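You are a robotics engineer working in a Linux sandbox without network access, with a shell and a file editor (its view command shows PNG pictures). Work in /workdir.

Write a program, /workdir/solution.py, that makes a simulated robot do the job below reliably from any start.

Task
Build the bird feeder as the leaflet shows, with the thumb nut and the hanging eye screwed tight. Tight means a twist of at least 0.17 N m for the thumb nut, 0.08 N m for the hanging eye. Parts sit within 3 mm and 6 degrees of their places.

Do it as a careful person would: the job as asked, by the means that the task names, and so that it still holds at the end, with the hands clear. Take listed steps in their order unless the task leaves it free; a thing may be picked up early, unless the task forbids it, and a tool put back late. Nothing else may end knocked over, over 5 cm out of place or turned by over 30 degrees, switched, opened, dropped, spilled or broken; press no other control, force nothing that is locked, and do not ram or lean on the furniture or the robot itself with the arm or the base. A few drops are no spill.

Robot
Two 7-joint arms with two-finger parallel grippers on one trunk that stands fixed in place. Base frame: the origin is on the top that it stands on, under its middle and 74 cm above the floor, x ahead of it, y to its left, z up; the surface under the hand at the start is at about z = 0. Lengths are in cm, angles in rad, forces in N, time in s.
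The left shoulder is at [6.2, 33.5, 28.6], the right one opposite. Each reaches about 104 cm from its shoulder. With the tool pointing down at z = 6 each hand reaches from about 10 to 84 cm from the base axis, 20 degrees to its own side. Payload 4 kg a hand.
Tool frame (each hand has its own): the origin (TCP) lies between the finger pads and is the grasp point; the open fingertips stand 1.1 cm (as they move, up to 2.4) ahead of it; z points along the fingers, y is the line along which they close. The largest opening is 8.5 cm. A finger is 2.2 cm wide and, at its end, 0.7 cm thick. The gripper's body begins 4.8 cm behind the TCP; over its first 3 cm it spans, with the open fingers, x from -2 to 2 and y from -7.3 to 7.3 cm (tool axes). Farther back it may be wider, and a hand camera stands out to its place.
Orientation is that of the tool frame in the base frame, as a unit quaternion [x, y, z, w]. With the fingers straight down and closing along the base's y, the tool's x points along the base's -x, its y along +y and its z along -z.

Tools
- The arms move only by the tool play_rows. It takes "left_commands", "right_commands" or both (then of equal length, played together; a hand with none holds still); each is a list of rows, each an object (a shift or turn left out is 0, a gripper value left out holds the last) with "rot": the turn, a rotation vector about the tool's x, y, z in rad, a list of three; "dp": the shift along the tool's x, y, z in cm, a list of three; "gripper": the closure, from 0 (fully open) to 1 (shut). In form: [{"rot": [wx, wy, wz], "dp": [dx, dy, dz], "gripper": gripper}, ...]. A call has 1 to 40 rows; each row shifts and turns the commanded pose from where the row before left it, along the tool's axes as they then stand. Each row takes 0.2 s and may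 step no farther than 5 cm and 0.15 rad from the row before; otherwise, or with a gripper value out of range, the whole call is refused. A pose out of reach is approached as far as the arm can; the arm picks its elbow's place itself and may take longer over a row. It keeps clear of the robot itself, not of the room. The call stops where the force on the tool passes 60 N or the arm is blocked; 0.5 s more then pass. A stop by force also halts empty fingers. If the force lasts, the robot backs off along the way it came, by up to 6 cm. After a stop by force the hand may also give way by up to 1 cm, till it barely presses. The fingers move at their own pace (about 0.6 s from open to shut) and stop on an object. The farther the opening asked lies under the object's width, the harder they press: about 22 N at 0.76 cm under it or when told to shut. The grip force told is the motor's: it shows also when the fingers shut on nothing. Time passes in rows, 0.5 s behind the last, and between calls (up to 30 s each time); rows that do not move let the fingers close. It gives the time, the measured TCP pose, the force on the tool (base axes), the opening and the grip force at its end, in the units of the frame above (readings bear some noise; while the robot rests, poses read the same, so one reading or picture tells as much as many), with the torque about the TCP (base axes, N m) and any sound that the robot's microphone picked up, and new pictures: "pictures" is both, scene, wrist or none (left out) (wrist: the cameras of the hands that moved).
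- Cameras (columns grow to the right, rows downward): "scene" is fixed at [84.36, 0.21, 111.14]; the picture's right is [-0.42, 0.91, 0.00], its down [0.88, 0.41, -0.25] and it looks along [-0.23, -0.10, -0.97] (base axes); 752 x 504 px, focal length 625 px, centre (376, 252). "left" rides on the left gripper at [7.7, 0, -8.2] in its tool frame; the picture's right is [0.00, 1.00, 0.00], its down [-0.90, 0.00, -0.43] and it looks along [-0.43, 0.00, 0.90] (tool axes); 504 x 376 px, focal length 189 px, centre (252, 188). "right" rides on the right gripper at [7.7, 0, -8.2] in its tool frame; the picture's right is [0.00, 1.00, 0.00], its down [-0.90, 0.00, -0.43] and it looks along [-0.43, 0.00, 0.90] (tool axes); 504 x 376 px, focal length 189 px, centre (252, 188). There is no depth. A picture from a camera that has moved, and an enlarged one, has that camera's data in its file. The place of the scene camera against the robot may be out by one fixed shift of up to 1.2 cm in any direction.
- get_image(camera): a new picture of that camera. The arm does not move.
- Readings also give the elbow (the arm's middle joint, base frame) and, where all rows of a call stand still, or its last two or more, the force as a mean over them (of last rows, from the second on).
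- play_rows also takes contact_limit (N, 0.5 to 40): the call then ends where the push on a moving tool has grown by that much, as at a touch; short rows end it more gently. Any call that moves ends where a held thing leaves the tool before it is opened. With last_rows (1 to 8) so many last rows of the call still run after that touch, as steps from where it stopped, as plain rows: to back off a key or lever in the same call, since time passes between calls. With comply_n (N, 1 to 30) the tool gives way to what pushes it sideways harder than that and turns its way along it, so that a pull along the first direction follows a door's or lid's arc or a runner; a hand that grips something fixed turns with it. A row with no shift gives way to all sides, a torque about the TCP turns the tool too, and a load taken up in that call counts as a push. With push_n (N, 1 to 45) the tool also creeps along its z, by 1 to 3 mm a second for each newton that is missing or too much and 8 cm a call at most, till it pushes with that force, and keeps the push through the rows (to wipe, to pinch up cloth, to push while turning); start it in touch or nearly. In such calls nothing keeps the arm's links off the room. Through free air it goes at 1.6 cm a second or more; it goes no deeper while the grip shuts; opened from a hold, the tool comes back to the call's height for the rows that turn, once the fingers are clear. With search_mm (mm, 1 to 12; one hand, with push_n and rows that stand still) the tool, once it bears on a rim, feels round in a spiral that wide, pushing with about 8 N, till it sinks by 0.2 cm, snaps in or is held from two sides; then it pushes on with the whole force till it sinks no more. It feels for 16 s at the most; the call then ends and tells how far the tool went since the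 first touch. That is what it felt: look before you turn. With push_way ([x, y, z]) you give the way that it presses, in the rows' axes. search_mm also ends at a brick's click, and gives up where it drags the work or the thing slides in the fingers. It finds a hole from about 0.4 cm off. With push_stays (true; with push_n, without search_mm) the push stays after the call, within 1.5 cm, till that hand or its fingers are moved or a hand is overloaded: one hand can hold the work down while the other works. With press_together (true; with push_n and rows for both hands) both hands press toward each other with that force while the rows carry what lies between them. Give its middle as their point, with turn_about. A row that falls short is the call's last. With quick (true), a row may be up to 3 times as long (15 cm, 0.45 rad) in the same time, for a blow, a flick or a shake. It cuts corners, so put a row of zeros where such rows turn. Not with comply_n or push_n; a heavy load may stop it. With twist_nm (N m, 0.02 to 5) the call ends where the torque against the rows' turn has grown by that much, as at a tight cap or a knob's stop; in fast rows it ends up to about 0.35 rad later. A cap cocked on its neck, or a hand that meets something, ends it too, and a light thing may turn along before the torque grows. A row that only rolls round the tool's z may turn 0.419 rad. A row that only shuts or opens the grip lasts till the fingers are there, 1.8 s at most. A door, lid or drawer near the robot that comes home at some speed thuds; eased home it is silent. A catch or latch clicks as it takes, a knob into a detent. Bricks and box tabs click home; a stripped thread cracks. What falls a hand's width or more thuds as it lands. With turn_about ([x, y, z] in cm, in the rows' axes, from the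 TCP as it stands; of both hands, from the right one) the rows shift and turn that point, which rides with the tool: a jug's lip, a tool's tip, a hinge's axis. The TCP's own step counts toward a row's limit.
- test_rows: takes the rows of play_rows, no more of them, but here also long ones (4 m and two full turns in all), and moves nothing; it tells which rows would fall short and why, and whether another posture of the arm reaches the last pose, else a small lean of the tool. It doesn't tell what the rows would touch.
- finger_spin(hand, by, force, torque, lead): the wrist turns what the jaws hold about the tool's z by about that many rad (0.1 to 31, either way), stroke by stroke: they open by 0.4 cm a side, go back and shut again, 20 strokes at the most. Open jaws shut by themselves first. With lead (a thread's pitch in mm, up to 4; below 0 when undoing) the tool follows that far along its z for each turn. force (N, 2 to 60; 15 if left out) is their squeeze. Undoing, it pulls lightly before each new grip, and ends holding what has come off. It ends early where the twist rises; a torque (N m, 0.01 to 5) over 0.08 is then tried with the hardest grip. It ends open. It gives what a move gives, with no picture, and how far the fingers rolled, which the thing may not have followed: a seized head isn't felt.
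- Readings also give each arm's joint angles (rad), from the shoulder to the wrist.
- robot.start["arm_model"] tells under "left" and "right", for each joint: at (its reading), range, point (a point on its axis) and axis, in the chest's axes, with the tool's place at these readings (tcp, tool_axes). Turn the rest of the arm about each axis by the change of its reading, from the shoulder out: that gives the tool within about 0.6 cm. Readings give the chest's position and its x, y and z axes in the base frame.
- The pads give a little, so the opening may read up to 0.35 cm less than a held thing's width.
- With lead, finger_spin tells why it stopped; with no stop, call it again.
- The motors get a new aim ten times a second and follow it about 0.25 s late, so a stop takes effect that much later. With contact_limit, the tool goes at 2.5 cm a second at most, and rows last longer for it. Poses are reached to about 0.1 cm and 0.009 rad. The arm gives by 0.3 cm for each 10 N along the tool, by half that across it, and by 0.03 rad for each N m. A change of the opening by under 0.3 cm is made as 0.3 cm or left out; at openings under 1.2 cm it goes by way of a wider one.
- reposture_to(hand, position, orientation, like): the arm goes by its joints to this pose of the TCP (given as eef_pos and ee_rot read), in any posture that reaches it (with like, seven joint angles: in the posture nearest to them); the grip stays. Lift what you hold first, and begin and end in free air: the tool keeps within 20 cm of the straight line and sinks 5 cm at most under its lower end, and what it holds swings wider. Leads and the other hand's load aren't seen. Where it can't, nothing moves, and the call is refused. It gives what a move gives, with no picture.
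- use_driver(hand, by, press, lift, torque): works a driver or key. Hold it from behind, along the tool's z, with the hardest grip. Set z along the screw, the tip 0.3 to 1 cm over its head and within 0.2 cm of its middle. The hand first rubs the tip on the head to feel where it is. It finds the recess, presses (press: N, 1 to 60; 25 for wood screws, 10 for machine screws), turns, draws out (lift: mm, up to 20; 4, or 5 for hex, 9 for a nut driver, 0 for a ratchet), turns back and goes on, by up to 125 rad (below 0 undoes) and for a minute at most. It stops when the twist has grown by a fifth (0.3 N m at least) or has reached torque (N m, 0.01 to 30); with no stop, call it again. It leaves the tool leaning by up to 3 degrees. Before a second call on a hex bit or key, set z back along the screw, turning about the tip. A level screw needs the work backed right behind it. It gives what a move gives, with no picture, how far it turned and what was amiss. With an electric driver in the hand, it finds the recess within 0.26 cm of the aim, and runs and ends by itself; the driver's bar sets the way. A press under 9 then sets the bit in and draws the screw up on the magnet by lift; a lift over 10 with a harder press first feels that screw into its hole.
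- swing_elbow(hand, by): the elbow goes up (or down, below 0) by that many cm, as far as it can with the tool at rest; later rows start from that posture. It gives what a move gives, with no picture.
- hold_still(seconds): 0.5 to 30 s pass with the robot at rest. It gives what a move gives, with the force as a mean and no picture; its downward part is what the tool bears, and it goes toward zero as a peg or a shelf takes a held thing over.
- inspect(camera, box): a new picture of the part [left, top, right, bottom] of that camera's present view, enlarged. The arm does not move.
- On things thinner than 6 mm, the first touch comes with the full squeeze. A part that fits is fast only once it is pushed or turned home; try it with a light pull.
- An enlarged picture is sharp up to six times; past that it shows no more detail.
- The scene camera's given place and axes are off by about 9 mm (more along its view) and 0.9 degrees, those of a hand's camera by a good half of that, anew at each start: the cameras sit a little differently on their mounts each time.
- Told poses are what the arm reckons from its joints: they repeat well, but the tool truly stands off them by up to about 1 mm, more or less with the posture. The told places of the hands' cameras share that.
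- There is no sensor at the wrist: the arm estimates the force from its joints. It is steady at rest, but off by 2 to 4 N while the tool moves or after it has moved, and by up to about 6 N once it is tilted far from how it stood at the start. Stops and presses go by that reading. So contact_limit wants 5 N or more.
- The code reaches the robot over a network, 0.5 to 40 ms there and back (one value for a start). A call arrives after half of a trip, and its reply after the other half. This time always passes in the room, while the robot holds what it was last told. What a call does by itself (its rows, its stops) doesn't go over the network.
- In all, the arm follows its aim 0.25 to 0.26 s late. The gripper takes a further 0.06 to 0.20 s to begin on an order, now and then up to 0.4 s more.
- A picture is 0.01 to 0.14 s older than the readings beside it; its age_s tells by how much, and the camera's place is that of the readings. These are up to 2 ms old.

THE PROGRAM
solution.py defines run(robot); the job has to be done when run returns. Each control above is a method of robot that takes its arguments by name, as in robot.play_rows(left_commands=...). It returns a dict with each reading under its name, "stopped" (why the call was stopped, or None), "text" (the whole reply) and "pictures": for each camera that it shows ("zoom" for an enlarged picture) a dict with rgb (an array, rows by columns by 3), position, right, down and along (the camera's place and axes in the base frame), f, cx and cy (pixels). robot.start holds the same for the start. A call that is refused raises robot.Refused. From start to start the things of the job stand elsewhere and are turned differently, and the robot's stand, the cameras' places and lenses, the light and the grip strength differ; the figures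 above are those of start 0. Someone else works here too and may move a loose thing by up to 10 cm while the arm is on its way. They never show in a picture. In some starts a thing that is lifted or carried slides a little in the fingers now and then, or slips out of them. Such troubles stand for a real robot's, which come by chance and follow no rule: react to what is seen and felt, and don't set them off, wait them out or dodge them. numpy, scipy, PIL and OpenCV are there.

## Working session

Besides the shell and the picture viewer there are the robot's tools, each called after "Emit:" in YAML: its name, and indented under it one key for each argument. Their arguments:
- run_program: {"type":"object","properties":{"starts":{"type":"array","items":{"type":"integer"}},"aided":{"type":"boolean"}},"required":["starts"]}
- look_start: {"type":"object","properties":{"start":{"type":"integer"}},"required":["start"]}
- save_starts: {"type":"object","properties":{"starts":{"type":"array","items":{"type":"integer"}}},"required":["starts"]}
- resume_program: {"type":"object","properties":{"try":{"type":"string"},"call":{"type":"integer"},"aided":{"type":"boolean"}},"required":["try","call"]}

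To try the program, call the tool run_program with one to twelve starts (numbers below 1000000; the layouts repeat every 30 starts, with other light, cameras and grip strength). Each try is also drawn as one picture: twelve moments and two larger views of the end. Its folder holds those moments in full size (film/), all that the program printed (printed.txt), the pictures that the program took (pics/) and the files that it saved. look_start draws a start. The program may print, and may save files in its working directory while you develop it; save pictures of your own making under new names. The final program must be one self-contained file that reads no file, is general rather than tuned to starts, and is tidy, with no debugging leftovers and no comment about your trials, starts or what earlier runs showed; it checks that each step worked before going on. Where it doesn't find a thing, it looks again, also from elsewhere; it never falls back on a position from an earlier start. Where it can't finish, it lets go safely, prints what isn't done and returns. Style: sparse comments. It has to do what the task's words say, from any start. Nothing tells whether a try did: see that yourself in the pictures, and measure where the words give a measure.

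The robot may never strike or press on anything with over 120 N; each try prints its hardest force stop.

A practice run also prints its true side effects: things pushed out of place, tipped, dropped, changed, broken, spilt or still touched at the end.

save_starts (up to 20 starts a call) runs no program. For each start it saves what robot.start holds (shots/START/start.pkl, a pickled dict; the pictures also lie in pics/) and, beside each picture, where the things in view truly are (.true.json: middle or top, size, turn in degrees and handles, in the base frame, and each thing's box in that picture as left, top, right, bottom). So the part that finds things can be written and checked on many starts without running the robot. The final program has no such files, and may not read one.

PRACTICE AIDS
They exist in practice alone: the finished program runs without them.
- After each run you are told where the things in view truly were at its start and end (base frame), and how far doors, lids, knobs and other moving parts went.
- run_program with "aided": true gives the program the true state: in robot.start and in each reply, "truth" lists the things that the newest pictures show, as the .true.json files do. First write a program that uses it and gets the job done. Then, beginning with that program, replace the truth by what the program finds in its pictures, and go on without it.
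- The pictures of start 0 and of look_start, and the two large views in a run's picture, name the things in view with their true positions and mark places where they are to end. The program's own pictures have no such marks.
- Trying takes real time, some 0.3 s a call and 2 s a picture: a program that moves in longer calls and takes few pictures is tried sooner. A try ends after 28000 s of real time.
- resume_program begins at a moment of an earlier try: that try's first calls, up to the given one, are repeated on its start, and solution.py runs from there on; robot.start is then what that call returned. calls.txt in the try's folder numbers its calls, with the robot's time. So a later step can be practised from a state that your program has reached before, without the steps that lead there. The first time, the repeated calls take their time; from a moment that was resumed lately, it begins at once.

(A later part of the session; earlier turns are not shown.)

View /workdir/tmp/a.jpg

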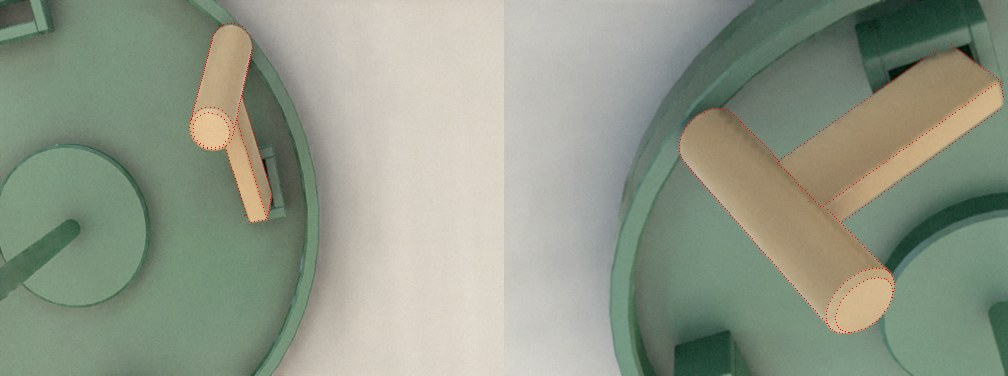

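```bash
cd /workdir; ls dev tmp | head -100; wc -l dev/*.py; cat dev/a_base.py dev/d_parts.py
```

```text
dev:
a_base.py
b_kin.py
c_solid.py
d_parts.py
dims.py
e_move.py
ed.py
ext.py
f_see.py
f_spot.py
fake.py
g_look.py
gv.py
h_plan.py
k_work.py
m_main.py
mk.sh
sheet.py
t1.py
t2.py
t3.py
t4.py
t_all.py
t_res.py
t_survey.py
t_x.py
x0.py
x1.py
x2.py

tmp:
a.jpg
all.sh
b.jpg
c.jpg
col.pkl
col.py
col2.py
d1.py
d29.py
dbg.py
det.py
det_0.jpg
det_1.jpg
det_10.jpg
det_11.jpg
det_12.jpg
det_13.jpg
det_14.jpg
det_15.jpg
det_16.jpg
det_17.jpg
det_18.jpg
det_19.jpg
det_2.jpg
det_20.jpg
det_21.jpg
det_22.jpg
det_23.jpg
det_24.jpg
det_25.jpg
det_26.jpg
det_27.jpg
det_28.jpg
det_29.jpg
det_3.jpg
det_4.jpg
det_5.jpg
det_6.jpg
det_7.jpg
det_8.jpg
det_9.jpg
e1.py
e2.py
e3.py
e4.py
e5.py
e6.py
e7.py
err1.pkl
err1r.pkl
ev.py
f1.py
f2.py
g.py
gc.py
leaf.py
leaf2.py
loc.py
m0.jpg
m12.jpg
m18.jpg
m24.jpg
m30.jpg
m6.jpg
mont.py
mv.py
o.py
p0.txt
   121 dev/a_base.py
    85 dev/b_kin.py
   182 dev/c_solid.py
    90 dev/d_parts.py
    25 dev/dims.py
   437 dev/e_move.py
     4 dev/ed.py
    17 dev/ext.py
   259 dev/f_see.py
   188 dev/f_spot.py
    41 dev/fake.py
   291 dev/g_look.py
    18 dev/gv.py
   324 dev/h_plan.py
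   375 dev/k_work.py
   120 dev/m_main.py
     9 dev/sheet.py
    48 dev/t1.py
     7 dev/t2.py
    18 dev/t3.py
     9 dev/t4.py
     1 dev/t_all.py
     6 dev/t_res.py
     6 dev/t_survey.py
    14 dev/t_x.py
    49 dev/x0.py
    25 dev/x1.py
    71 dev/x2.py
  2840 total
"""Builds the bird feeder of the leaflet. Lengths are in cm, angles in rad unless named otherwise."""
import contextlib
import functools
import itertools
import math
from dataclasses import dataclass, field, replace

import cv2
import numpy as np
from scipy.optimize import least_squares
from scipy.spatial.transform import Rotation

PI = math.pi
DEG = PI / 180
UP = np.array([0.0, 0.0, 1.0])
HANDS = ("left", "right")


class Failed(Exception):
    """A step did not work out."""


def vec(*values):
    return np.array(values, float)


def norm(v):
    return float(np.linalg.norm(v))


def unit(v):
    v = np.asarray(v, float)
    return v / np.maximum(np.linalg.norm(v, axis=-1, keepdims=True), 1e-12)


def wrap(angle, period=2 * PI):
    return (angle + period / 2) % period - period / 2


def turn(rotvec):
    return Rotation.from_rotvec(rotvec).as_matrix()


def rotvec_of(matrix):
    return Rotation.from_matrix(matrix).as_rotvec()


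def about(axis, angles):
    """Rotation matrices about one unit axis."""
    x, y, z = axis
    k = np.array([[0, -z, y], [z, 0, -x], [-y, x, 0]], float)
    angles = np.asarray(angles, float)[..., None, None]
    return np.eye(3) + np.sin(angles) * k + (1 - np.cos(angles)) * (k @ k)


def rot_x(angle):
    return about((1, 0, 0), angle)


def rot_y(angle):
    return about((0, 1, 0), angle)


def rot_z(angle):
    return about((0, 0, 1), angle)


def heading(angle):
    return vec(math.cos(angle), math.sin(angle), 0)


def bearing(v):
    return math.atan2(v[1], v[0])


def tool_axes(yaw, lean=0.0):
    """Fingers down, the camera on the side of yaw; a lean above 0 lays the hand over towards its camera."""
    return rot_z(yaw) @ rot_y(lean) @ np.diag([1.0, -1.0, -1.0])


class Pose:
    def __init__(self, p=(0, 0, 0), R=None):
        self.p = np.array(p, float)
        self.R = np.eye(3) if R is None else np.array(R, float)

    def __matmul__(self, other):
        if isinstance(other, Pose):
            return Pose(self.p + self.R @ other.p, self.R @ other.R)
        return np.asarray(other, float) @ self.R.T + self.p

    def inverse(self):
        return Pose(-self.R.T @ self.p, self.R.T)

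    def local(self, points):
        return (np.asarray(points, float) - self.p) @ self.R

    def shifted(self, by):
        return Pose(self.p + by, self.R)

    def turned(self, rotvec, centre):
        R = turn(rotvec)
        return Pose(centre + R @ (self.p - centre), R @ self.R)

    def apart(self, other, lever=15):
        """The distance to another pose, with a turn counted at a lever's end."""
        return math.hypot(norm(other.p - self.p), lever * np.linalg.norm(other.R - self.R) / math.sqrt(2))

    def steps_to(self, goal, step, swing):
        w = rotvec_of(self.R.T @ goal.R)
        n = max(1, math.ceil(max(norm(goal.p - self.p) / step, norm(w) / swing)))
        return [Pose(self.p + (goal.p - self.p) * k / n, self.R @ turn(w * k / n)) for k in range(1, n + 1)]

    @property
    def yaw(self):
        return bearing(self.R[:, 0])

    @property
    def tilt(self):
        return math.acos(np.clip(self.R[2, 2], -1, 1))


# ---------------------------------------------------------------- the things

FLOOR, BOSS_TOP, ROD_TOP, SOCKET_RADIUS, SOCKET_TOP = 0.8, 1.43, 22.5, 6.2, 2.1
SOCKETS = [Pose(SOCKET_RADIUS * heading(a) + FLOOR * UP, rot_z(a + PI / 2)) for a in PI / 4 + np.arange(4) * PI / 2]


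def socket_walls(frame, height):
    walls = []
    for side in (frame, frame @ Pose(R=rot_z(PI))):
        walls += [box(0.75, 1.04, -0.64, 0.64, 0, height, side), box(-0.75, 0.75, 0.35, 0.64, 0, height, side)]
    return walls


SOLIDS = {
    "base": [Lathe([(0, 0), (7.99, 0), (7.99, 1.65), (7.55, 1.65), (7.55, FLOOR), (2.5, FLOOR), (2.39, BOSS_TOP), (0, BOSS_TOP)]),
             Lathe([(0, BOSS_TOP), (0.3, BOSS_TOP), (0.3, ROD_TOP - 0.15), (0.2, ROD_TOP), (0, ROD_TOP)], painted=False)]
    + [wall for socket in SOCKETS for wall in socket_walls(socket, SOCKET_TOP - FLOOR)],
    "perch": [Lathe([(0, -2.5), (0.5, -2.5), (0.6, -2.4), (0.6, 2.4), (0.5, 2.5), (0, 2.5)], Pose((0, 0, 4.0)) @ ALONG_X),
              box(-0.69, 0.69, -0.29, 0.29, 0, 3.5)],
    "cone": [Lathe([(0.37, 0), (2.05, 0), (2.05, 0.3), (0.9, 1.5), (0.9, 2.78), (0.37, 2.78)])],
    "ring": [Lathe([(2.55, 0), (2.95, 0), (2.95, 3.18), (2.55, 3.18), (2.55, 2.5), (2.19, 2.5), (2.19, 0.7), (2.55, 0.7)])],
    "tube": [cylinder(2.5, 0, 5.47, bore=2.18)],
    "roof": [Lathe([(0.37, 0.72), (5.5, 0.72), (5.5, 0.92), (1.18, 2.65), (1.18, 4.58), (0.37, 4.58)])],
    "nut": [Lathe([(0.33, 0), (0.8, 0), (0.8, 0.5), (1.26, 0.5), (1.26, 1.5), (0.33, 1.5)])],
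    "eye": [Lathe([(0.415, 0), (0.95, 0), (1, 0.05), (1, 1.39), (0.9, 1.5), (0, 1.5), (0, 0.7), (0.33, 0.7), (0.33, 0.085)]),
            torus(1.07, 0.28, Pose((0, 0, 2.57), rot_x(PI / 2)))],
    "holder": [box(-3, 3, -9.5, 9.5, 0, 1.2)]
    + [wall for y in (-7.5, -2.5, 2.5, 7.5) for wall in socket_walls(Pose((0, y, 1.2)), 1.0)],
    "leaflet": [Prism([(-9.7, 0), (9.7, 0), (9.7, 26.5), (3.5, 26.5)], -21, 21, ALONG_X)],
    "trunk": [cylinder(5.5, 0, 11), cylinder(4.5, 0, 150, Pose((-7.5, 0, 0))), box(-70, -7.5, -1, 1, 0, 150)],
}
SKINS = {kind: np.vstack([s.skin(0.8) for s in solids]) for kind, solids in SOLIDS.items() if kind not in ("leaflet", "trunk")}
FACETS = {kind: np.vstack([s.facets() for s in solids]) for kind, solids in SOLIDS.items()}
PAINTED = {kind: np.vstack([s.facets() for s in solids if s.painted]) for kind, solids in SOLIDS.items()}
COUNTS = {"base": 1, "leaflet": 1, "holder": 1, "roof": 1, "ring": 2, "perch": 4, "cone": 1, "nut": 1, "tube": 2, "eye": 1}
FIXTURES = ("base", "leaflet", "holder")
# The holder's sockets, and the heights at which a part may stand on it.
HOLDER_SOCKETS, LEDGES = (-7.5, -2.5, 2.5, 7.5), (1.2, 2.2)
# The tilts about its x, in degrees, at which a thing can rest.
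RESTS = {"base": (0,), "holder": (0,), "perch": (0, 86), "cone": (0, 115, 180), "ring": (0, 90), "tube": (0, 90),
         "roof": (0, 140, 180), "nut": (0, 90, 180), "eye": (0, 108)}
# Colours against the table's: hue and its reach in degrees, and the least depth of colour.
TINTS = {"green": (205, 32, 0.08), "yellow": (-77, 12, 0.25), "wood": (-54, 11, 0.08), "orange": (-32, 14, 0.2),
         "blue": (139, 20, 0.035), "steel": (115, 30, 0.03)}
TINT_OF = {"base": "green", "ring": "green", "cone": "yellow", "nut": "yellow", "perch": "wood", "holder": "wood",
           "roof": "orange", "tube": "blue", "eye": "steel"}
ROUND = ("cone", "ring", "tube", "roof", "nut")
SCREWED = ("nut", "eye")
DISH = SOLIDS["base"][0].skin(2.0)
BOUNDS = {kind: (solids[0].centre, max(norm(s.centre - solids[0].centre) + s.radius for s in solids))
          for kind, solids in SOLIDS.items()}


@dataclass(eq=False)
class Thing:
    kind: str
    pose: Pose
    doubt: float = 0.0
    fitted: bool = False

    @property
    def centre(self):
        return self.pose @ BOUNDS[self.kind][0]

    @property
    def level(self):
        return abs(self.pose.R[2, 2]) > 0.995

    def distance(self, points, within):
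        distance = np.full(len(points), float(within))
        near = np.flatnonzero(((points - self.centre) ** 2).sum(1) < (BOUNDS[self.kind][1] + max(within, 0)) ** 2)
        if len(near):
            distance[near] = distance_to(SOLIDS[self.kind], self.pose.local(points[near]), within)
        return distance


@dataclass(eq=False)
class Seat:
    """Where a part belongs, in the base's frame, and how deep it goes in there."""
    kind: str
    pose: Pose
    depth: float


STEPS = [[Seat("perch", socket, SOCKET_TOP - FLOOR) for socket in SOCKETS]] + [
    [Seat(kind, Pose(z * UP), depth)] for kind, z, depth in (
        ("cone", 1.5, 0.0), ("ring", FLOOR, 0.5), ("tube", 3.3, 0.7), ("ring", 8.1, 0.7), ("tube", 10.6, 0.7),
        ("roof", 15.32, 0.7), ("nut", 19.92, 2.58), ("eye", 21.82, 0.68))]
```

```bash
cd /workdir; cat dev/k_work.py
```

```text
# ---------------------------------------------------------------- keeping track

class Moved(Failed):
    """A thing is not where the plan had it."""


def use(arm):
    """Gives one arm the table to itself."""
    arm.other.park()
    arm.rig.active = arm


def hover(arm, point, turned):
    """Brings the hand's camera high over a point, or as near as the arm gets."""
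    use(arm)
    out = (point - arm.chain.shoulder) * vec(1, 1, 0)
    for (least, most, height), more in itertools.product(((0, 70, HIGH - 8), (28, 55, HIGH)), (0, 0.8, -0.8, 1.6, -1.6, PI)):
        yaw = bearing(out) + turned + more
        place = vec(*arm.chain.shoulder[:2], height) + np.clip(norm(out), least, most) * unit(out) - 5 * heading(yaw)
        with contextlib.suppress(Blocked):
            arm.travel([arm.leg(Pose(place, tool_axes(yaw)), 2.5)])
            return True
    return False


def survey(rig, needed, kinds=tuple(COUNTS)):
    """Finds what is missing: by the scene camera, then with the arms out of its way, then with the hands.
    What stays hidden is left till it is needed."""
    views = []

    def lacking():
        return [kind for kind in needed if not any(kind in SCREWED or not thing.fitted for thing in rig.of_kind(kind))]

    def wanted():
        return [kind for kind in rig.missing() if kind in lacking() or (kind in kinds and kind not in rig.hidden)]

    def complete(camera):
        views.append(camera.view())
        camera.review(views[-1], rig.loose())
        camera.search(views[-1], kinds)
        return not wanted()

    def lookouts():
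        """Where things were last, then what no picture has shown, then all over the table."""
        for kind in wanted():
            places = [rig.lost[kind]] if kind in rig.lost else [holder.pose for holder in rig.of_kind("holder") if kind == "perch"]
            yield from ((place.p, turned) for place in places for turned in (0, 2.2) if kind in wanted())
        for turned in (0, PI):
            points = table_points(rig, 12 if len(rig.ground) > 5 else 40, 4.0)
            points = points[np.min([thing.distance(points, 2) for thing in rig.things], 0) > 1]
            for _ in range(6):
                for view in views:
                    points = points[~(view.shows(points, 12) & view.unhidden(points, rig.things) & (view.f > 3 * view.frame.local(points)[:, 2]))]
                if len(points):
                    near = np.linalg.norm(points[:, None] - points, axis=2) < 14
                    pull = near.sum(1) / (10 + np.min([np.linalg.norm(points - thing.centre, axis=1) for thing in rig.things], 0))
                    yield points[pull.argmax()], turned
                    points = points[~near[pull.argmax()]]
            views.clear()

    if complete(rig.scene) or (any([arm.park() for arm in rig.arms.values()]) and complete(rig.scene)):
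        return
    for point, turned in lookouts():
        arms = sorted(rig.arms.values(), key=lambda arm: abs(norm((point - arm.chain.shoulder)[:2]) - 35) + 12 * (arm is not rig.active))
        if any(hover(arm, point, turned) for arm in arms) and complete(rig.active.camera):
            return
    rig.hidden |= set(wanted())
    if lacking():
        raise Failed("not found: " + ", ".join(lacking()))


def search_seats(rig, seats):
    """A part that was lost over its place may have dropped in there."""
    kind = seats[0].kind
    for seat in seats:
        place = rig.base.pose @ seat.pose
        if kind not in rig.missing() or kind not in rig.lost or norm((rig.lost[kind].p - place.p)[:2]) > 5:
            continue
        hover(rig.active, place.p, 0)
        guesses = [Thing(kind, place @ Pose(0.3 * UP, rot_z(yaw * DEG))) for yaw in range(0, 180 if kind == "eye" else 1, 20)]
        views = [rig.active.camera.close_up(kind, place, 2.0)]
        fits = [rig.active.camera.fit_standing(guess, 0.2, views, 0.4, lean) for guess in guesses for lean in (0.01, 0.15)]
        fit = max(fits, key=lambda fit: fit.support - 0.5 * fit.pose.tilt)
        LOG('seat', kind, round(fit.support, 2), np.round(fit.pose.p - place.p, 2), round(fit.pose.tilt / DEG, 1))
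        if fit.support > 0.55:
            rig.things.append(Thing(kind, fit.pose, 0.2, kind in SCREWED))


def check_surroundings(visit):
    """Looks whether anything has been moved while the arm was on its way."""
    arm, rig = visit.arm, visit.arm.rig
    near = [thing for thing in rig.loose() if thing.distance(visit.tool.p[None], 30)[0] < 25 and thing is not visit.thing]
    for camera in (arm.camera, rig.scene) if near else ():
        camera.review(camera.view(), near)
        if any(thing not in rig.things for thing in near):
            raise Moved("something has been moved")


# ---------------------------------------------------------------- handling

@contextlib.contextmanager
def visiting(visit):
    """Goes to the top of a visit; after trouble below, comes straight back up."""
    arm = visit.arm
    use(arm)
    try:
        arm.travel(visit.legs)
    except Blocked:
        arm.rig.barred.append((arm, visit.tool))
        raise
    try:
        yield arm
    except Failed:
        rise = visit.legs[0].pose.p[2] - arm.pose.p[2]
        if rise > 0.5:
            with contextlib.suppress(Failed):
                arm.go([arm.pose.shifted(rise * UP)], step=1.0)
        raise


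def measure_hold(arm):
    """Looks how the thing sits in the fingers."""
    fit = arm.camera.fit_held()
    hold = arm.pose.inverse() @ fit.pose
    LOG('hold', round(fit.support, 2), np.round(hold.p - arm.hold.p, 2), np.round(rotvec_of(hold.R @ arm.hold.R.T) / DEG, 1), arm.gap)
    if fit.support < 0.4 or abs(arm.gap - arm.grip.width) > 0.45:
        arm.setbacks += 2
        raise Failed(f"the {arm.held.kind} does not sit right in the fingers")
    arm.hold, arm.held.pose = hold, fit.pose


def sight_loose(arm, thing, doubt):
    """Looks at a thing that is about to be taken and puts its pose right."""
    view = arm.camera.close_up(thing.kind, thing.pose, 0.4 + 2 * doubt)
    fit = arm.camera.fit_standing(thing, doubt, [view])
    LOG('loose', thing.kind, round(fit.support, 2), np.round(fit.pose.p - thing.pose.p, 2))
    if fit.support < 0.42:
        arm.rig.forget(thing)
        raise Moved(f"the {thing.kind} is not where it was")
    pose = standing(thing, fit.pose)
    if thing.kind == "ring" and thing.level:
        pose = pose @ port_turn(view, Thing("ring", fit.pose))
    thing.pose, thing.doubt = pose, 0.0


def grasp(visit):
    """Goes down and shuts the fingers on the thing, unless a closer look calls for another plan."""
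    arm, thing, tool = visit.arm, visit.thing, visit.place.inverse() @ visit.tool
    arm.set_gap(visit.legs[0].gap)
    check_surroundings(visit)
    sight_loose(arm, thing, 0.25 + thing.doubt)
    down = replace(visit.legs[1], pose=thing.pose @ tool, room=0.6 * visit.legs[1].room, table=0.03)
    above = down.pose.shifted(visit.legs[0].pose.p - visit.tool.p)
    if thing.pose.apart(visit.place, 6) > 1.5 or not arm.way_clear(above, [down]):
        return False
    arm.go([above, down.pose.shifted(UP * 5)])
    arm.go([down.pose], contact_limit=10)
    sight_loose(arm, thing, 0.12)
    if down.pose.apart(thing.pose @ tool, 3) > 0.5:
        raise Moved(f"the {thing.kind} has shifted")
    arm.set_gap(0)
    if abs(arm.gap - visit.grip.width) > 0.45:
        LOG('gap', arm.gap)
        arm.set_gap(down.gap)
        thing.doubt = 0.3
        raise Failed(f"the fingers did not shut on the {thing.kind} as planned")
    hold = arm.pose.inverse() @ thing.pose
    arm.held, arm.grip, arm.setbacks = thing, visit.grip, 0
    arm.hold = hold.shifted(vec(0, tool.inverse().p[1] - hold.p[1], 0))
    fit = arm.camera.fit_standing(thing, 0.1)
    if fit.support > 0.5:
        arm.hold = arm.pose.inverse() @ fit.pose
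    LOG('closed', arm.gap, round(fit.support, 2), np.round(arm.hold.p - hold.p, 2))
    return True


def take(visit):
    with visiting(visit) as arm:
        if grasp(visit):
            arm.go([arm.aim.shifted(visit.legs[0].pose.p - visit.tool.p)], step=1.5)
            measure_hold(arm)


def let_go(arm, gap):
    arm.held.pose = arm.pose @ arm.hold
    arm.held = None
    arm.set_gap(arm.gap + 0.3)
    arm.set_gap(gap)


def lay(visit):
    """Sets the held thing down on the table; feels its way from higher up if it is unsure of the hold."""
    thing, sure = visit.thing, False
    with visiting(visit) as arm:
        check_surroundings(visit)
        with contextlib.suppress(Failed):
            measure_hold(arm)
            sure = True
        tool = visit.place @ arm.hold.inverse()
        arm.go([tool.shifted((0.8 if sure else 4) * UP)], step=2)
        arm.go([tool.shifted(-0.05 * UP)], step=0.2, strict=False, contact_limit=7)
        let_go(arm, visit.legs[1].gap)
        thing.pose, thing.doubt = settled(thing.kind, visit.place), 0.2
        if thing.pose is not visit.place or not sure:
            thing.doubt = 0.5
        arm.go([tool.shifted(RISE * UP)], step=1.5)
        arm.camera.review(arm.camera.view(), [thing])


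def lower(arm, place, step=0.2, limit=7):
    """Lowers the held thing towards a place till it bears; tells how much of the way is left."""
    arm.go([place.shifted(-0.15 * UP) @ arm.hold.inverse()], step=step, strict=False, contact_limit=limit)
    LOG('lower', np.round((arm.pose @ arm.hold).p - place.p, 2), np.round(arm.reading('force'), 1))
    return (arm.pose @ arm.hold).p[2] - place.p[2]


def enter(arm, place, height):
    """Sinks the held thing to a height over a place; where it bears on the rim, tries again a little to either side.
    Gives the place as it was found."""
    across = unit(arm.pose.R[:, 0] * vec(1, 1, 0))
    for k, side in [(0, 0), (1, 0), (-1, 0), (2, 0), (-2, 0), (0, 1), (0, -1), (3, 0), (-3, 0)]:
        aim = place.shifted(0.1 * (k * across + side * np.cross(UP, across)) + height * UP)
        if k or side:
            arm.go([arm.aim.shifted(0.4 * UP)])
            arm.go_exactly(aim.shifted((left + 0.3) * UP) @ arm.hold.inverse())
        lower(arm, aim)
        measure_hold(arm)
        left = (arm.pose @ arm.hold).p[2] - aim.p[2]
        if left < 0.25:
            return aim.shifted(-height * UP)
    raise Failed(f"the {arm.held.kind} does not go in")


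def sight_base(arm, views, mouth):
    """The base's pose as this arm sees it, truest at the mouth. Once the roof is on, that shows where the rod is."""
    rig, base = arm.rig, arm.rig.base
    roof = next((thing for thing in rig.of_kind("roof") if thing.fitted), None)

    def fit_base(views, pose, doubt):
        spread = doubt * vec(1, 1, 0.4, 0.01, 0.01, 0.06)
        return fit_shape(views, "base", pose, spread, others=arm.camera.beside(base), centre=pose @ mouth)

    fit = arm.camera.fit_standing(roof, 0.4, views) if roof else fit_base(views, base.pose, 0.2)
    LOG('base', round(fit.support, 2), np.round(fit.pose.p - roof.pose.p if roof else fit.pose @ mouth - base.pose @ mouth, 3))
    if fit.support < 0.4:
        rig.forget(base)
        raise Moved("the base is not where it was")
    pose = fit.pose
    if roof:
        pose = base.pose.shifted(fit.pose.p - roof.pose.p)
        rig.move(base, standing(base, pose))
        rod = fit_base(views[-1:], pose, 0.06)
        LOG('rod', round(rod.support, 2), np.round(rod.pose @ mouth - pose @ mouth, 3))
        pose = rod.pose if rod.support > 0.7 else pose
    seen = Pose(pose @ mouth - rot_z(pose.yaw) @ mouth, rot_z(pose.yaw))
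    rig.move(base, standing(base, seen))
    return seen


def line_up(visit):
    """Brings the held thing just over its socket or the rod's tip; gives its place as this arm sees it."""
    arm, base, seat = visit.arm, visit.arm.rig.base, visit.seat
    mouth = seat.pose.p + seat.depth * UP if seat.kind == "perch" else ROD_TOP * UP
    relative = base.pose.inverse() @ visit.place
    around = mouth + np.array([[1, 1, 0.5], [-1, -1, -1.5], [1, -1, 0], [-1, 1, 0]])

    def over(height):
        return (seen @ relative).shifted((mouth[2] - relative.p[2] + height) * UP) @ arm.hold.inverse()

    if seat.kind == "roof":
        arm.go([arm.aim @ Pose((-8, 0, 0))], rest=2)
    views = [arm.camera.view(base.pose @ DISH), arm.camera.view(base.pose @ around)]
    seen = sight_base(arm, views, mouth)
    if seat.kind == "roof":
        arm.go([over(RISE)])
    arm.go([over(2.5)], rest=2)
    measure_hold(arm)
    if seat.kind != "roof":
        seen = sight_base(arm, views + [arm.camera.view(base.pose @ around)], mouth)
    arm.go_exactly(over(0.4))
    return seen @ relative


def run_down(arm, strokes, depth):
    """Screws the held thing down by half turns; tells whether it came to a firm stop."""
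    top, width = arm.aim, arm.gap
    centre = top @ vec(arm.hold.p[0], 0, 0)

    def at(stroke, angle):
        return top.turned(-angle * UP, centre).shifted(-min(0.05 * stroke, depth) * UP)

    for stroke in range(strokes):
        if stroke:
            arm.set_gap(3.6)
            arm.go([at(stroke, PI / 2), at(stroke, 0)], swing=0.4, rest=1)
            arm.set_gap(0)
        angle = 0.0
        while angle < PI - 0.05:
            ahead = [at(stroke + a / PI, a) for a in (PI / 2, PI) if a > angle + 0.05]
            free = arm.go(ahead, swing=0.27, strict=False, twist_nm=0.3)
            angle = PI if free else max(angle + 0.02, wrap(top.yaw - arm.pose.yaw - PI / 2) + PI / 2)
            LOG('stroke', stroke, free, round(angle, 2), np.round(arm.pose.p - top.p, 2), arm.gap, forces(arm))
            if not free and arm.held.kind == "nut":
                return True
            for _ in range(0 if free else 5):
                if arm.gap < width + 0.07:
                    angle += 0.06
                    arm.go([at(stroke + angle / PI, angle)], rest=2, strict=False)
                    LOG('on', arm.gap, forces(arm))
            if arm.gap > width + 0.07 and arm.held.kind == "eye":
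                arm.go([at(stroke + angle / PI, angle - 0.1)], strict=False)
                return True
    return False


def screw(arm, seat):
    """Screws the nut or the eye tight; the flat eye prises the fingers apart when it is."""
    thing, base = arm.held, arm.rig.base
    thing.fitted, base.doubt = True, 0.4
    try:
        tight = run_down(arm, 12 if thing.kind == "nut" else 16, max(0.0, (arm.aim @ arm.hold).p[2] - seat.pose.p[2]))
    finally:
        if arm.held:
            let_go(arm, 3.6)
    for _ in range(4 if thing.kind == "nut" else 0):
        stopped = arm.rig.call("finger_spin", hand=arm.name, by=12.6, lead=1.0, torque=0.3)["stopped"] or ""
        tight = "torque asked" in stopped or "too hard" in stopped
        if tight:
            break
    arm.set_gap(4.0)
    arm.go([arm.pose @ Pose((0, 0, -6))], step=2)
    place = sight_base(arm, [arm.camera.close_up("nut", thing.pose, 3.0)], ROD_TOP * UP) @ seat.pose
    thing.pose = Pose(place.p, rot_z(thing.pose.yaw))
    fit = arm.camera.fit_standing(thing, 0.08, sink=0.3)
    LOG('after', round(fit.support, 2), np.round(fit.pose.p - place.p, 2), round(fit.pose.tilt / DEG, 1), 't', arm.rig.state['time'])
    if fit.support > 0.55 and fit.pose.p[2] > place.p[2] + 0.3:
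        thing.pose, tight = fit.pose, False
    if not tight:
        raise Failed(f"the {thing.kind} does not come tight")


def screw_on(visit, seat):
    """Takes up the screwing of a part that is on the rod already; tells whether it is tight now."""
    with visiting(visit) as arm:
        if not grasp(visit):
            return False
        screw(arm, seat)
        return True


def seat_part(visit):
    thing, seat = visit.thing, visit.seat
    with visiting(visit) as arm:
        arm.setbacks += 1
        place = line_up(visit)
        if seat.kind in ("cone", "roof") + SCREWED:
            place = enter(arm, place, ROD_TOP - (0.37 if seat.kind == "eye" else 1.5) - seat.pose.p[2])
        if seat.kind in SCREWED:
            left = lower(arm, place) if seat.kind == "nut" else (arm.pose @ arm.hold).p[2] - place.p[2]
            arm.go([place.shifted((left - 0.05) * UP) @ arm.hold.inverse()], strict=False)
            return screw(arm, seat)
        if seat.kind != "perch" and lower(arm, place.shifted((seat.depth + 0.8) * UP), 0.5, 10) > 0.3:
            raise Failed(f"the {thing.kind} catches on the way down")
        enter(arm, place, 0.0)
        let_go(arm, visit.legs[1].gap)
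        arm.go([arm.pose @ Pose((0, 0, -6))], step=2)
        thing.pose = place
        fit = arm.camera.fit_standing(thing, 0.15, sink=0.3, lean=0.03)
        LOG('after', round(fit.support, 2), np.round(fit.pose.p - place.p, 2), round(fit.pose.tilt / DEG, 1), 't', arm.rig.state['time'])
        if fit.support < 0.3 or norm(fit.pose.p - place.p) > 0.35 or fit.pose.tilt > 5 * DEG:
            thing.pose = fit.pose
            raise Failed(f"the {thing.kind} does not sit in its place")
        thing.pose, thing.fitted = Pose(arm.rig.base.pose @ seat.pose.p, place.R), True
```

```bash
cd /workdir; cat dev/m_main.py dev/f_spot.py
```

```text
# ---------------------------------------------------------------- the job

def get_ready(rig):
    """Clears the view, sets the cameras right by the base, and finds everything."""
    for arm in rig.arms.values():
        arm.go([Pose(vec(*arm.pose.p[:2], max(HIGH, arm.pose.p[2])), arm.pose.R)], strict=False)
    for arm in rig.arms.values():
        arm.park()
    survey(rig, ("base",), ("base", "leaflet"))
    for arm in 2 * sorted(rig.arms.values(), key=lambda arm: abs(norm((rig.base.centre - arm.chain.shoulder)[:2]) - 45)):
        for thing in rig.of_kind("base") + rig.of_kind("holder") + rig.of_kind("roof"):
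            if not arm.camera.calibrated:
                with contextlib.suppress(Failed):
                    use(arm)
                    arm.camera.calibrate(thing)
        if arm.camera.calibrated and not rig.scene.calibrated:
            arm.park()
            rig.scene.calibrate(rig.base)
            for leaflet in rig.of_kind("leaflet"):
                rig.forget(leaflet)
            rig.scene.search(rig.scene.view())
            if "leaflet" in rig.missing():
                survey(rig, (), ("leaflet",))
    if not rig.workers():
        raise Failed("neither hand gets a good look at the base")


def set_aside(arm):
    """Leaves the held thing on a roomy spot near by."""
    thing = arm.held
    for spot in good_spots(arm.rig, thing, arm, [arm], 12):
        visit = best_visit(visits_to_lay(arm, thing, arm.hold, arm.grip.width, places_at(thing.kind, arm.grip, spot)), 2)
        if visit:
            return lay(visit)
    raise Failed(f"there is no room to set the {thing.kind} down")


def fetch(rig, seats):
    """Takes the part that comes next, or clears the way to it."""
    kind = seats[0].kind
    started = [thing for thing in rig.of_kind(kind) if thing.fitted and kind in SCREWED]
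    if started:
        visits = list(filter(None, (visit_to_take(arm, started[0], GRIPS[kind][0]) for arm in rig.workers())))
        if not visits:
            raise Failed(f"the {kind} cannot be reached")
        if screw_on(min(visits, key=lambda visit: visit.cost), seats[0]):
            seats.clear()
        return
    visit = Planner(rig, seats).choose([thing for thing in rig.loose() if thing.kind == kind])
    LOG('TAKE', visit.thing.kind, visit.arm.name, visit.thing.centre.round(), visit.aside, rig.caution, rig.state['time'])
    take(visit)
    if visit.aside and visit.arm.held:
        set_aside(visit.arm)


def deliver(arm, seats):
    """Brings the held part to its seat, or to where it can be taken better."""
    for ample in (arm.rig.supposing, contextlib.nullcontext) if arm.held.kind == seats[0].kind else ():
        with ample():
            visit = arm.grip.final and arm.setbacks < 2 and visit_to_seat(arm, arm.held, arm.hold, arm.grip.width, seats)
            visit = visit or Planner(arm.rig, seats).relay(arm, arm.held, arm.hold, arm.grip)
        if visit and visit.seat:
            seat_part(visit)
            return seats.remove(visit.seat)
        if visit:
            LOG('LAY', visit.place.p.round(), round(visit.place.tilt / DEG))
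            return lay(visit)
    return set_aside(arm)


def advance(rig, seats):
    """Does the next thing towards filling one of the seats."""
    arm = next((arm for arm in rig.arms.values() if arm.held), None)
    if "base" in rig.missing():
        survey(rig, ("base",))
    if arm and arm.held:
        return deliver(arm, seats)
    search_seats(rig, seats)
    survey(rig, ("base", seats[0].kind))
    return fetch(rig, seats)


def persist(work, done, setbacks):
    """Repeats some work till it is done, through so many setbacks."""
    for _ in range(4 * setbacks):
        if done():
            return
        try:
            work()
        except Failed as trouble:
            print(f"Setback: {trouble}.")
            setbacks -= 1
            if not setbacks:
                raise
    raise Failed("the work makes no headway")


def clear_away(rig):
    """Sets down what is held and takes the hands away."""
    for arm in sorted(rig.arms.values(), key=lambda arm: arm is not rig.active):
        with contextlib.suppress(Failed):
            persist(lambda: set_aside(arm), lambda: arm.held is None, 3)
        with contextlib.suppress(Failed):
            if arm.held:
                arm.go([arm.pose.shifted(-arm.pose.p[2] * UP)], step=0.5, strict=False, contact_limit=7)
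                let_go(arm, min(arm.gap + 2, OPEN))
        with contextlib.suppress(Failed):
            arm.park()


def run(robot):
    rig, steps = Rig(robot), [list(seats) for seats in STEPS]
    try:
        persist(lambda: get_ready(rig), lambda: rig.scene.calibrated, 3)
        for seats in steps:
            persist(lambda: advance(rig, seats), lambda: not seats, 8 + 2 * len(seats))
        print("The feeder is built.")
    except Failed as trouble:
        print(f"Stopped: {trouble}. Not done:", ", ".join(seat.kind for seats in steps for seat in seats))
    clear_away(rig)
# ---------------------------------------------------------------- spotting things

# Green, orange and blank spots on the leaflet: across from its middle, and up its face.
LEAFLET_SPOTS = (
    [(-15, 20.7), (-5, 20.3), (2.6, 19.8), (7.6, 19.8), (12.6, 19.8), (17.6, 19.8), (15, 23.1), (-17, 10.8), (-13.4, 10.8),
     (-5.1, 14.8), (4.8, 10.6), (15, 10.8), (5, 2.3), (12.1, 4.4), (18.1, 4.4)],
    [(15, 15), (5, 6.3), (13.8, 4.4), (16.4, 4.4), (15.1, 5.7), (15.1, 3.1)],
    [(x, t) for x in (-19, -10, 0, 10, 19) for t in (15, 24)] + [(x, t) for x in (-10, 0) for t in (2, 6, 11)] + [(-19, 5)])


def find_leaflet(view, known):
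    """The leaflet's pose by the colours of its pictures, and how well they fit."""
    spots = [vec(0, -9.7, 0) + np.array(group) @ [(1, 0, 0), unit((0, 13.2, 26.5))] for group in LEAFLET_SPOTS]
    green, orange = view.tint("green"), view.tint("orange")
    blank = np.clip(5 * (view.smooth / view.white).min(2) - 2.5, 0, 1) * (1 - np.maximum(green, orange))
    hidden, unknown = view.covered(known, 4), (0.2, 0.2, 0.7)
    maps = [np.where(hidden, value, image).astype(np.float32) for image, value in zip((green, orange, blank), unknown)]

    def scores(places, yaw):
        found = []
        for group, image, value in zip(spots, blurred, unknown):
            points = places[:, None] + group @ rot_z(yaw).T
            found.append(np.where(view.shows(points), view.sample(image, view.project(points)), value).mean(1))
        return (0.65 * found[0] + 0.35 * found[1]) * found[2]

    best = (0.0, vec(45, 0, 0), 0.0)
    for reach, step, swing, turns in ((90, 1.5, PI, 61), (3, 0.4, 0.15, 15), (0.6, 0.15, 0.03, 7)):
        _, place, middle = best
        grid = np.arange(-reach, reach + 0.01, step)
        places = place + np.stack(np.meshgrid(grid, grid, [0]), -1).reshape(-1, 3)
        places = places[(np.abs(places[:, 0] - 45) < 50) & view.shows(places + 10 * UP, -100)]
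        blurred = [cv2.GaussianBlur(image, (0, 0), np.clip(0.5 * step * view.scale(place), 1, 5)) for image in maps]
        best = (0.0, place, middle)
        for yaw in middle + np.linspace(-swing, swing, turns):
            facing = places[(view.frame.p - places) @ (rot_z(yaw) @ vec(0, -2, 1)) > 0]
            if len(facing):
                score = scores(facing, yaw)
                best = max(best, (score.max(), facing[score.argmax()], yaw), key=lambda entry: entry[0])
    return Pose(best[1], rot_z(best[2])), best[0]


def outlines(image, faint):
    """Edges as doubled angles, so that a slope counts alike either way."""
    dx, dy = (np.atleast_3d(cv2.Sobel(image, cv2.CV_32F, *order, scale=1 / 8)) for order in ((1, 0), (0, 1)))
    xx, yy, xy = (dx * dx).sum(2), (dy * dy).sum(2), (dx * dy).sum(2)
    return np.dstack([xx - yy, 2 * xy]) / (xx + yy + faint ** 2)[..., None]


def colour_of(view, tint):
    """Steel also shows as anything grey that is much darker or lighter than the table."""
    if tint != "steel":
        return view.tint(tint)
    ratio = np.log((view.smooth + 4) / (view.white + 4))
    light = ratio.mean(2) - np.log(cv2.medianBlur(view.rgb, 61).mean(2) + 4) + np.log(view.white.mean() + 4)
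    stark = np.clip(np.maximum(light / 0.08, -light / 0.25) - 1, 0, 1) * np.clip(10 * (ratio[..., 2] - ratio[..., 0]) + 1, 0, 1)
    return np.maximum(view.tint(tint), stark) * (1 - view.tint("green"))


def resting(kind, tilt, yaw, floor=0.0):
    """The pose of a thing at rest with its middle over the origin."""
    R = rot_z(yaw) @ rot_x(tilt * DEG)
    return Pose(vec(*-(R @ BOUNDS[kind][0])[:2], floor - (tilt and (SKINS[kind] @ R.T)[:, 2].min())), R)


@functools.cache
def rests(kind):
    poses = []
    for tilt in RESTS[kind]:
        upright = tilt % 180 == 0
        span = 1 if upright and kind in ROUND + ("base",) else 180 if upright or kind in ("ring", "tube") else 360
        poses += [resting(kind, tilt, yaw * DEG) for yaw in range(0, span, 5 if kind == "holder" else 10 if kind == "perch" else 15)]
    return poses


class Matcher:
    """Slides the silhouettes of things over the part of a picture round a point."""

    def __init__(self, view, kind, centre, reach, known):
        self.kind, self.centre = kind, centre
        size = np.linalg.norm(PAINTED[kind] - BOUNDS[kind][0], axis=2).max() + 1.5
        self.scale = 4 if size > 6 else 8
        self.patch = view.patch(centre, size + reach, self.scale)
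        self.canvas = view.patch(centre, size, self.scale)
        covered, colour = self.patch.covered(known, 1), colour_of(self.patch, TINT_OF[kind])
        edges = outlines(self.patch.smooth, 0.02 * view.white.mean())
        for thing in known:
            if thing.kind in ("base", "holder") and thing.distance(centre[None], size + reach)[0] < size + reach:
                lines = np.zeros(covered.shape, np.uint8)
                x, y = np.rint(self.patch.project(thing.pose @ seen_edges(self.patch, thing, [], 1000)[0])).astype(int).T
                lines[y, x] = 1
                edges[grown(lines, 2) > 0] = 0
        self.maps = np.dstack([np.where(covered, 0.3, colour), colour * ~covered, edges]).astype(np.float32)

    def scores(self, pose):
        inside = self.canvas.silhouette(pose @ PAINTED[self.kind])
        round_it = grown(inside, 4) - grown(inside, 1)
        edges = outlines(cv2.GaussianBlur(inside.astype(np.float32), (0, 0), 0.8), 1.0)
        pattern = np.dstack([inside / inside.sum(), -0.7 * round_it / round_it.sum(), edges / np.linalg.norm(edges, axis=2).sum()])
        return cv2.matchTemplate(self.maps, pattern.astype(np.float32), cv2.TM_CCORR) / 2

    def best(self, poses):
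        """For each pose, its score and where it fits best."""
        found = []
        for pose in poses:
            middle = pose @ BOUNDS[self.kind][0]
            pose = pose.shifted(self.patch.on_level(self.patch.middle, middle[2]) - middle)
            scores = self.scores(pose)
            _, score, _, corner = cv2.minMaxLoc(scores)
            there = self.patch.on_level(self.patch.middle + corner - (vec(*scores.shape) - 1) / 2, middle[2])
            found.append((score, pose.shifted(there - pose @ BOUNDS[self.kind][0])))
        return found


def alike(things, kind):
    """The things that could be taken for a kind by their colour."""
    return [thing for thing in things if TINT_OF.get(thing.kind, TINT_OF[kind]) == TINT_OF[kind]]


def attitudes(kind):
    """Turns of a thing that cover all the ways it can look, about 20 degrees apart."""
    count = {"perch": 100, "eye": 100, "ring": 200, "tube": 200}.get(kind, 300)
    heights = 1 - (np.arange(count // 2 if kind in ("ring", "tube") else count) + 0.5) * 2 / count
    return [rot_z(2.39996 * k) @ rot_x(math.acos(z)) @ rot_z(roll)
            for k, z in enumerate(heights) for roll in np.arange(1 if kind in ROUND else 9) * PI / 9]


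def locate(views, kind, point, reach, known):
    """Fits a thing that may lie any way at all round a point, from views of it from several sides."""
    middle, eyes = BOUNDS[kind][0], np.array([view.frame.p for view in views])
    poses = [Pose(point - R @ middle, R) for R in attitudes(kind)]
    guesses = []
    for matches in zip(*(Matcher(view, kind, point, reach, alike(known, kind)).best(poses) for view in views)):
        for pair in itertools.combinations(range(len(views)), 2):
            rays = unit([matches[k][1] @ middle - eyes[k] for k in pair])
            square = np.eye(3) - rays[:, :, None] * rays[:, None]
            centre = np.linalg.solve(square.sum(0) + 1e-3 * np.eye(3), np.einsum("nij,nj->i", square, eyes[list(pair)]) + 1e-3 * point)
            miss = np.linalg.norm(np.einsum("nij,nj->ni", square, centre - eyes[list(pair)]), axis=1).sum()
            R = matches[0][1].R
            guesses.append((sum(matches[k][0] for k in pair) - 0.3 * max(0, miss - 0.3), Pose(centre - R @ middle, R)))
    tried, best = [], Fit(Pose(point))
    spread = vec(0.2, 0.2, 0.25, 0.12, 0.12, 0.12)
    for score, pose in sorted(guesses, key=lambda entry: -entry[0]):
        if len(tried) < 8 and best.support < 0.8 and all(pose.apart(other, 2) > 0.9 for other in tried):
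            tried.append(pose)
            fit = fit_shape(views, kind, pose, spread, others=known, count=200)
            fit = fit_shape(views, kind, fit.pose, spread / 2, others=known)
            LOG('locate', kind, round(score, 2), round(fit.support, 2), fit.count, (fit.pose @ middle).round(1), round(fit.pose.tilt / DEG))
            if fit.count > 80 and fit.support > best.support:
                best = fit
    return best


def blobs(view, kind, known):
    """Patches of a thing's colour on the table that no known thing accounts for: their middles and half sizes."""
    mask = ((colour_of(view, TINT_OF[kind]) > 0.5) & ~view.covered(known, 2)).astype(np.uint8)
    mask = cv2.morphologyEx(cv2.morphologyEx(mask, cv2.MORPH_CLOSE, np.ones((3, 3))), cv2.MORPH_OPEN, np.ones((3, 3)))
    _, _, stats, middles = cv2.connectedComponentsWithStats(mask)
    least, most = {"base": (40, 600), "holder": (30, 400), "roof": (20, 300), "tube": (5, 200), "ring": (4, 200)}.get(kind, (1.2, 100))
    for (_, _, width, height, area), middle in zip(stats[1:], middles[1:]):
        point = view.on_level(middle, 1.5)
        scale = view.scale(point)
        if -25 < point[0] < 100 and abs(point[1]) < 95 and least < area / scale ** 2 < most and max(width, height) < 40 * scale:
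            yield point, np.clip(max(width, height) / scale / 2, 1.5, 10)


def on_table(view, thing, known):
    """Whether what shows round a thing is mostly bare table."""
    radius = np.linalg.norm(PAINTED[thing.kind] - BOUNDS[thing.kind][0], axis=2).max()
    patch = view.patch(thing.centre, radius + 3, 3)
    inside = patch.silhouette(thing.pose @ FACETS[thing.kind])
    round_it = (grown(inside, 7) > grown(inside, 2)) & ~patch.covered(known, 2)
    ratio = np.log((patch.smooth[round_it] + 4) / (view.white + 4))
    return round_it.sum() < 40 or np.mean((np.ptp(ratio, axis=1) < 0.09) & (ratio.mean(1) > -0.35)) > 0.55


def best_turn(view, thing):
    """The turn of the base at which its sockets show best."""
    points, ways, painted = seen_edges(view, thing, [], 600)

    def score(pose):
        pixels, normals, _ = edge_motion(view, pose @ points, ways @ pose.R.T, thing.centre)
        return view.edge_profiles(pixels, normals, 2, thing.kind, painted)[1].max(1)[on_sockets].mean()

    on_sockets = np.abs(np.hypot(*points[:, :2].T) - SOCKET_RADIUS) < 1
    poses = [thing.pose @ Pose(R=rot_z(angle * DEG)) for angle in range(-45, 45, 2)]
    return max(poses, key=score) if on_sockets.any() else thing.pose
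```

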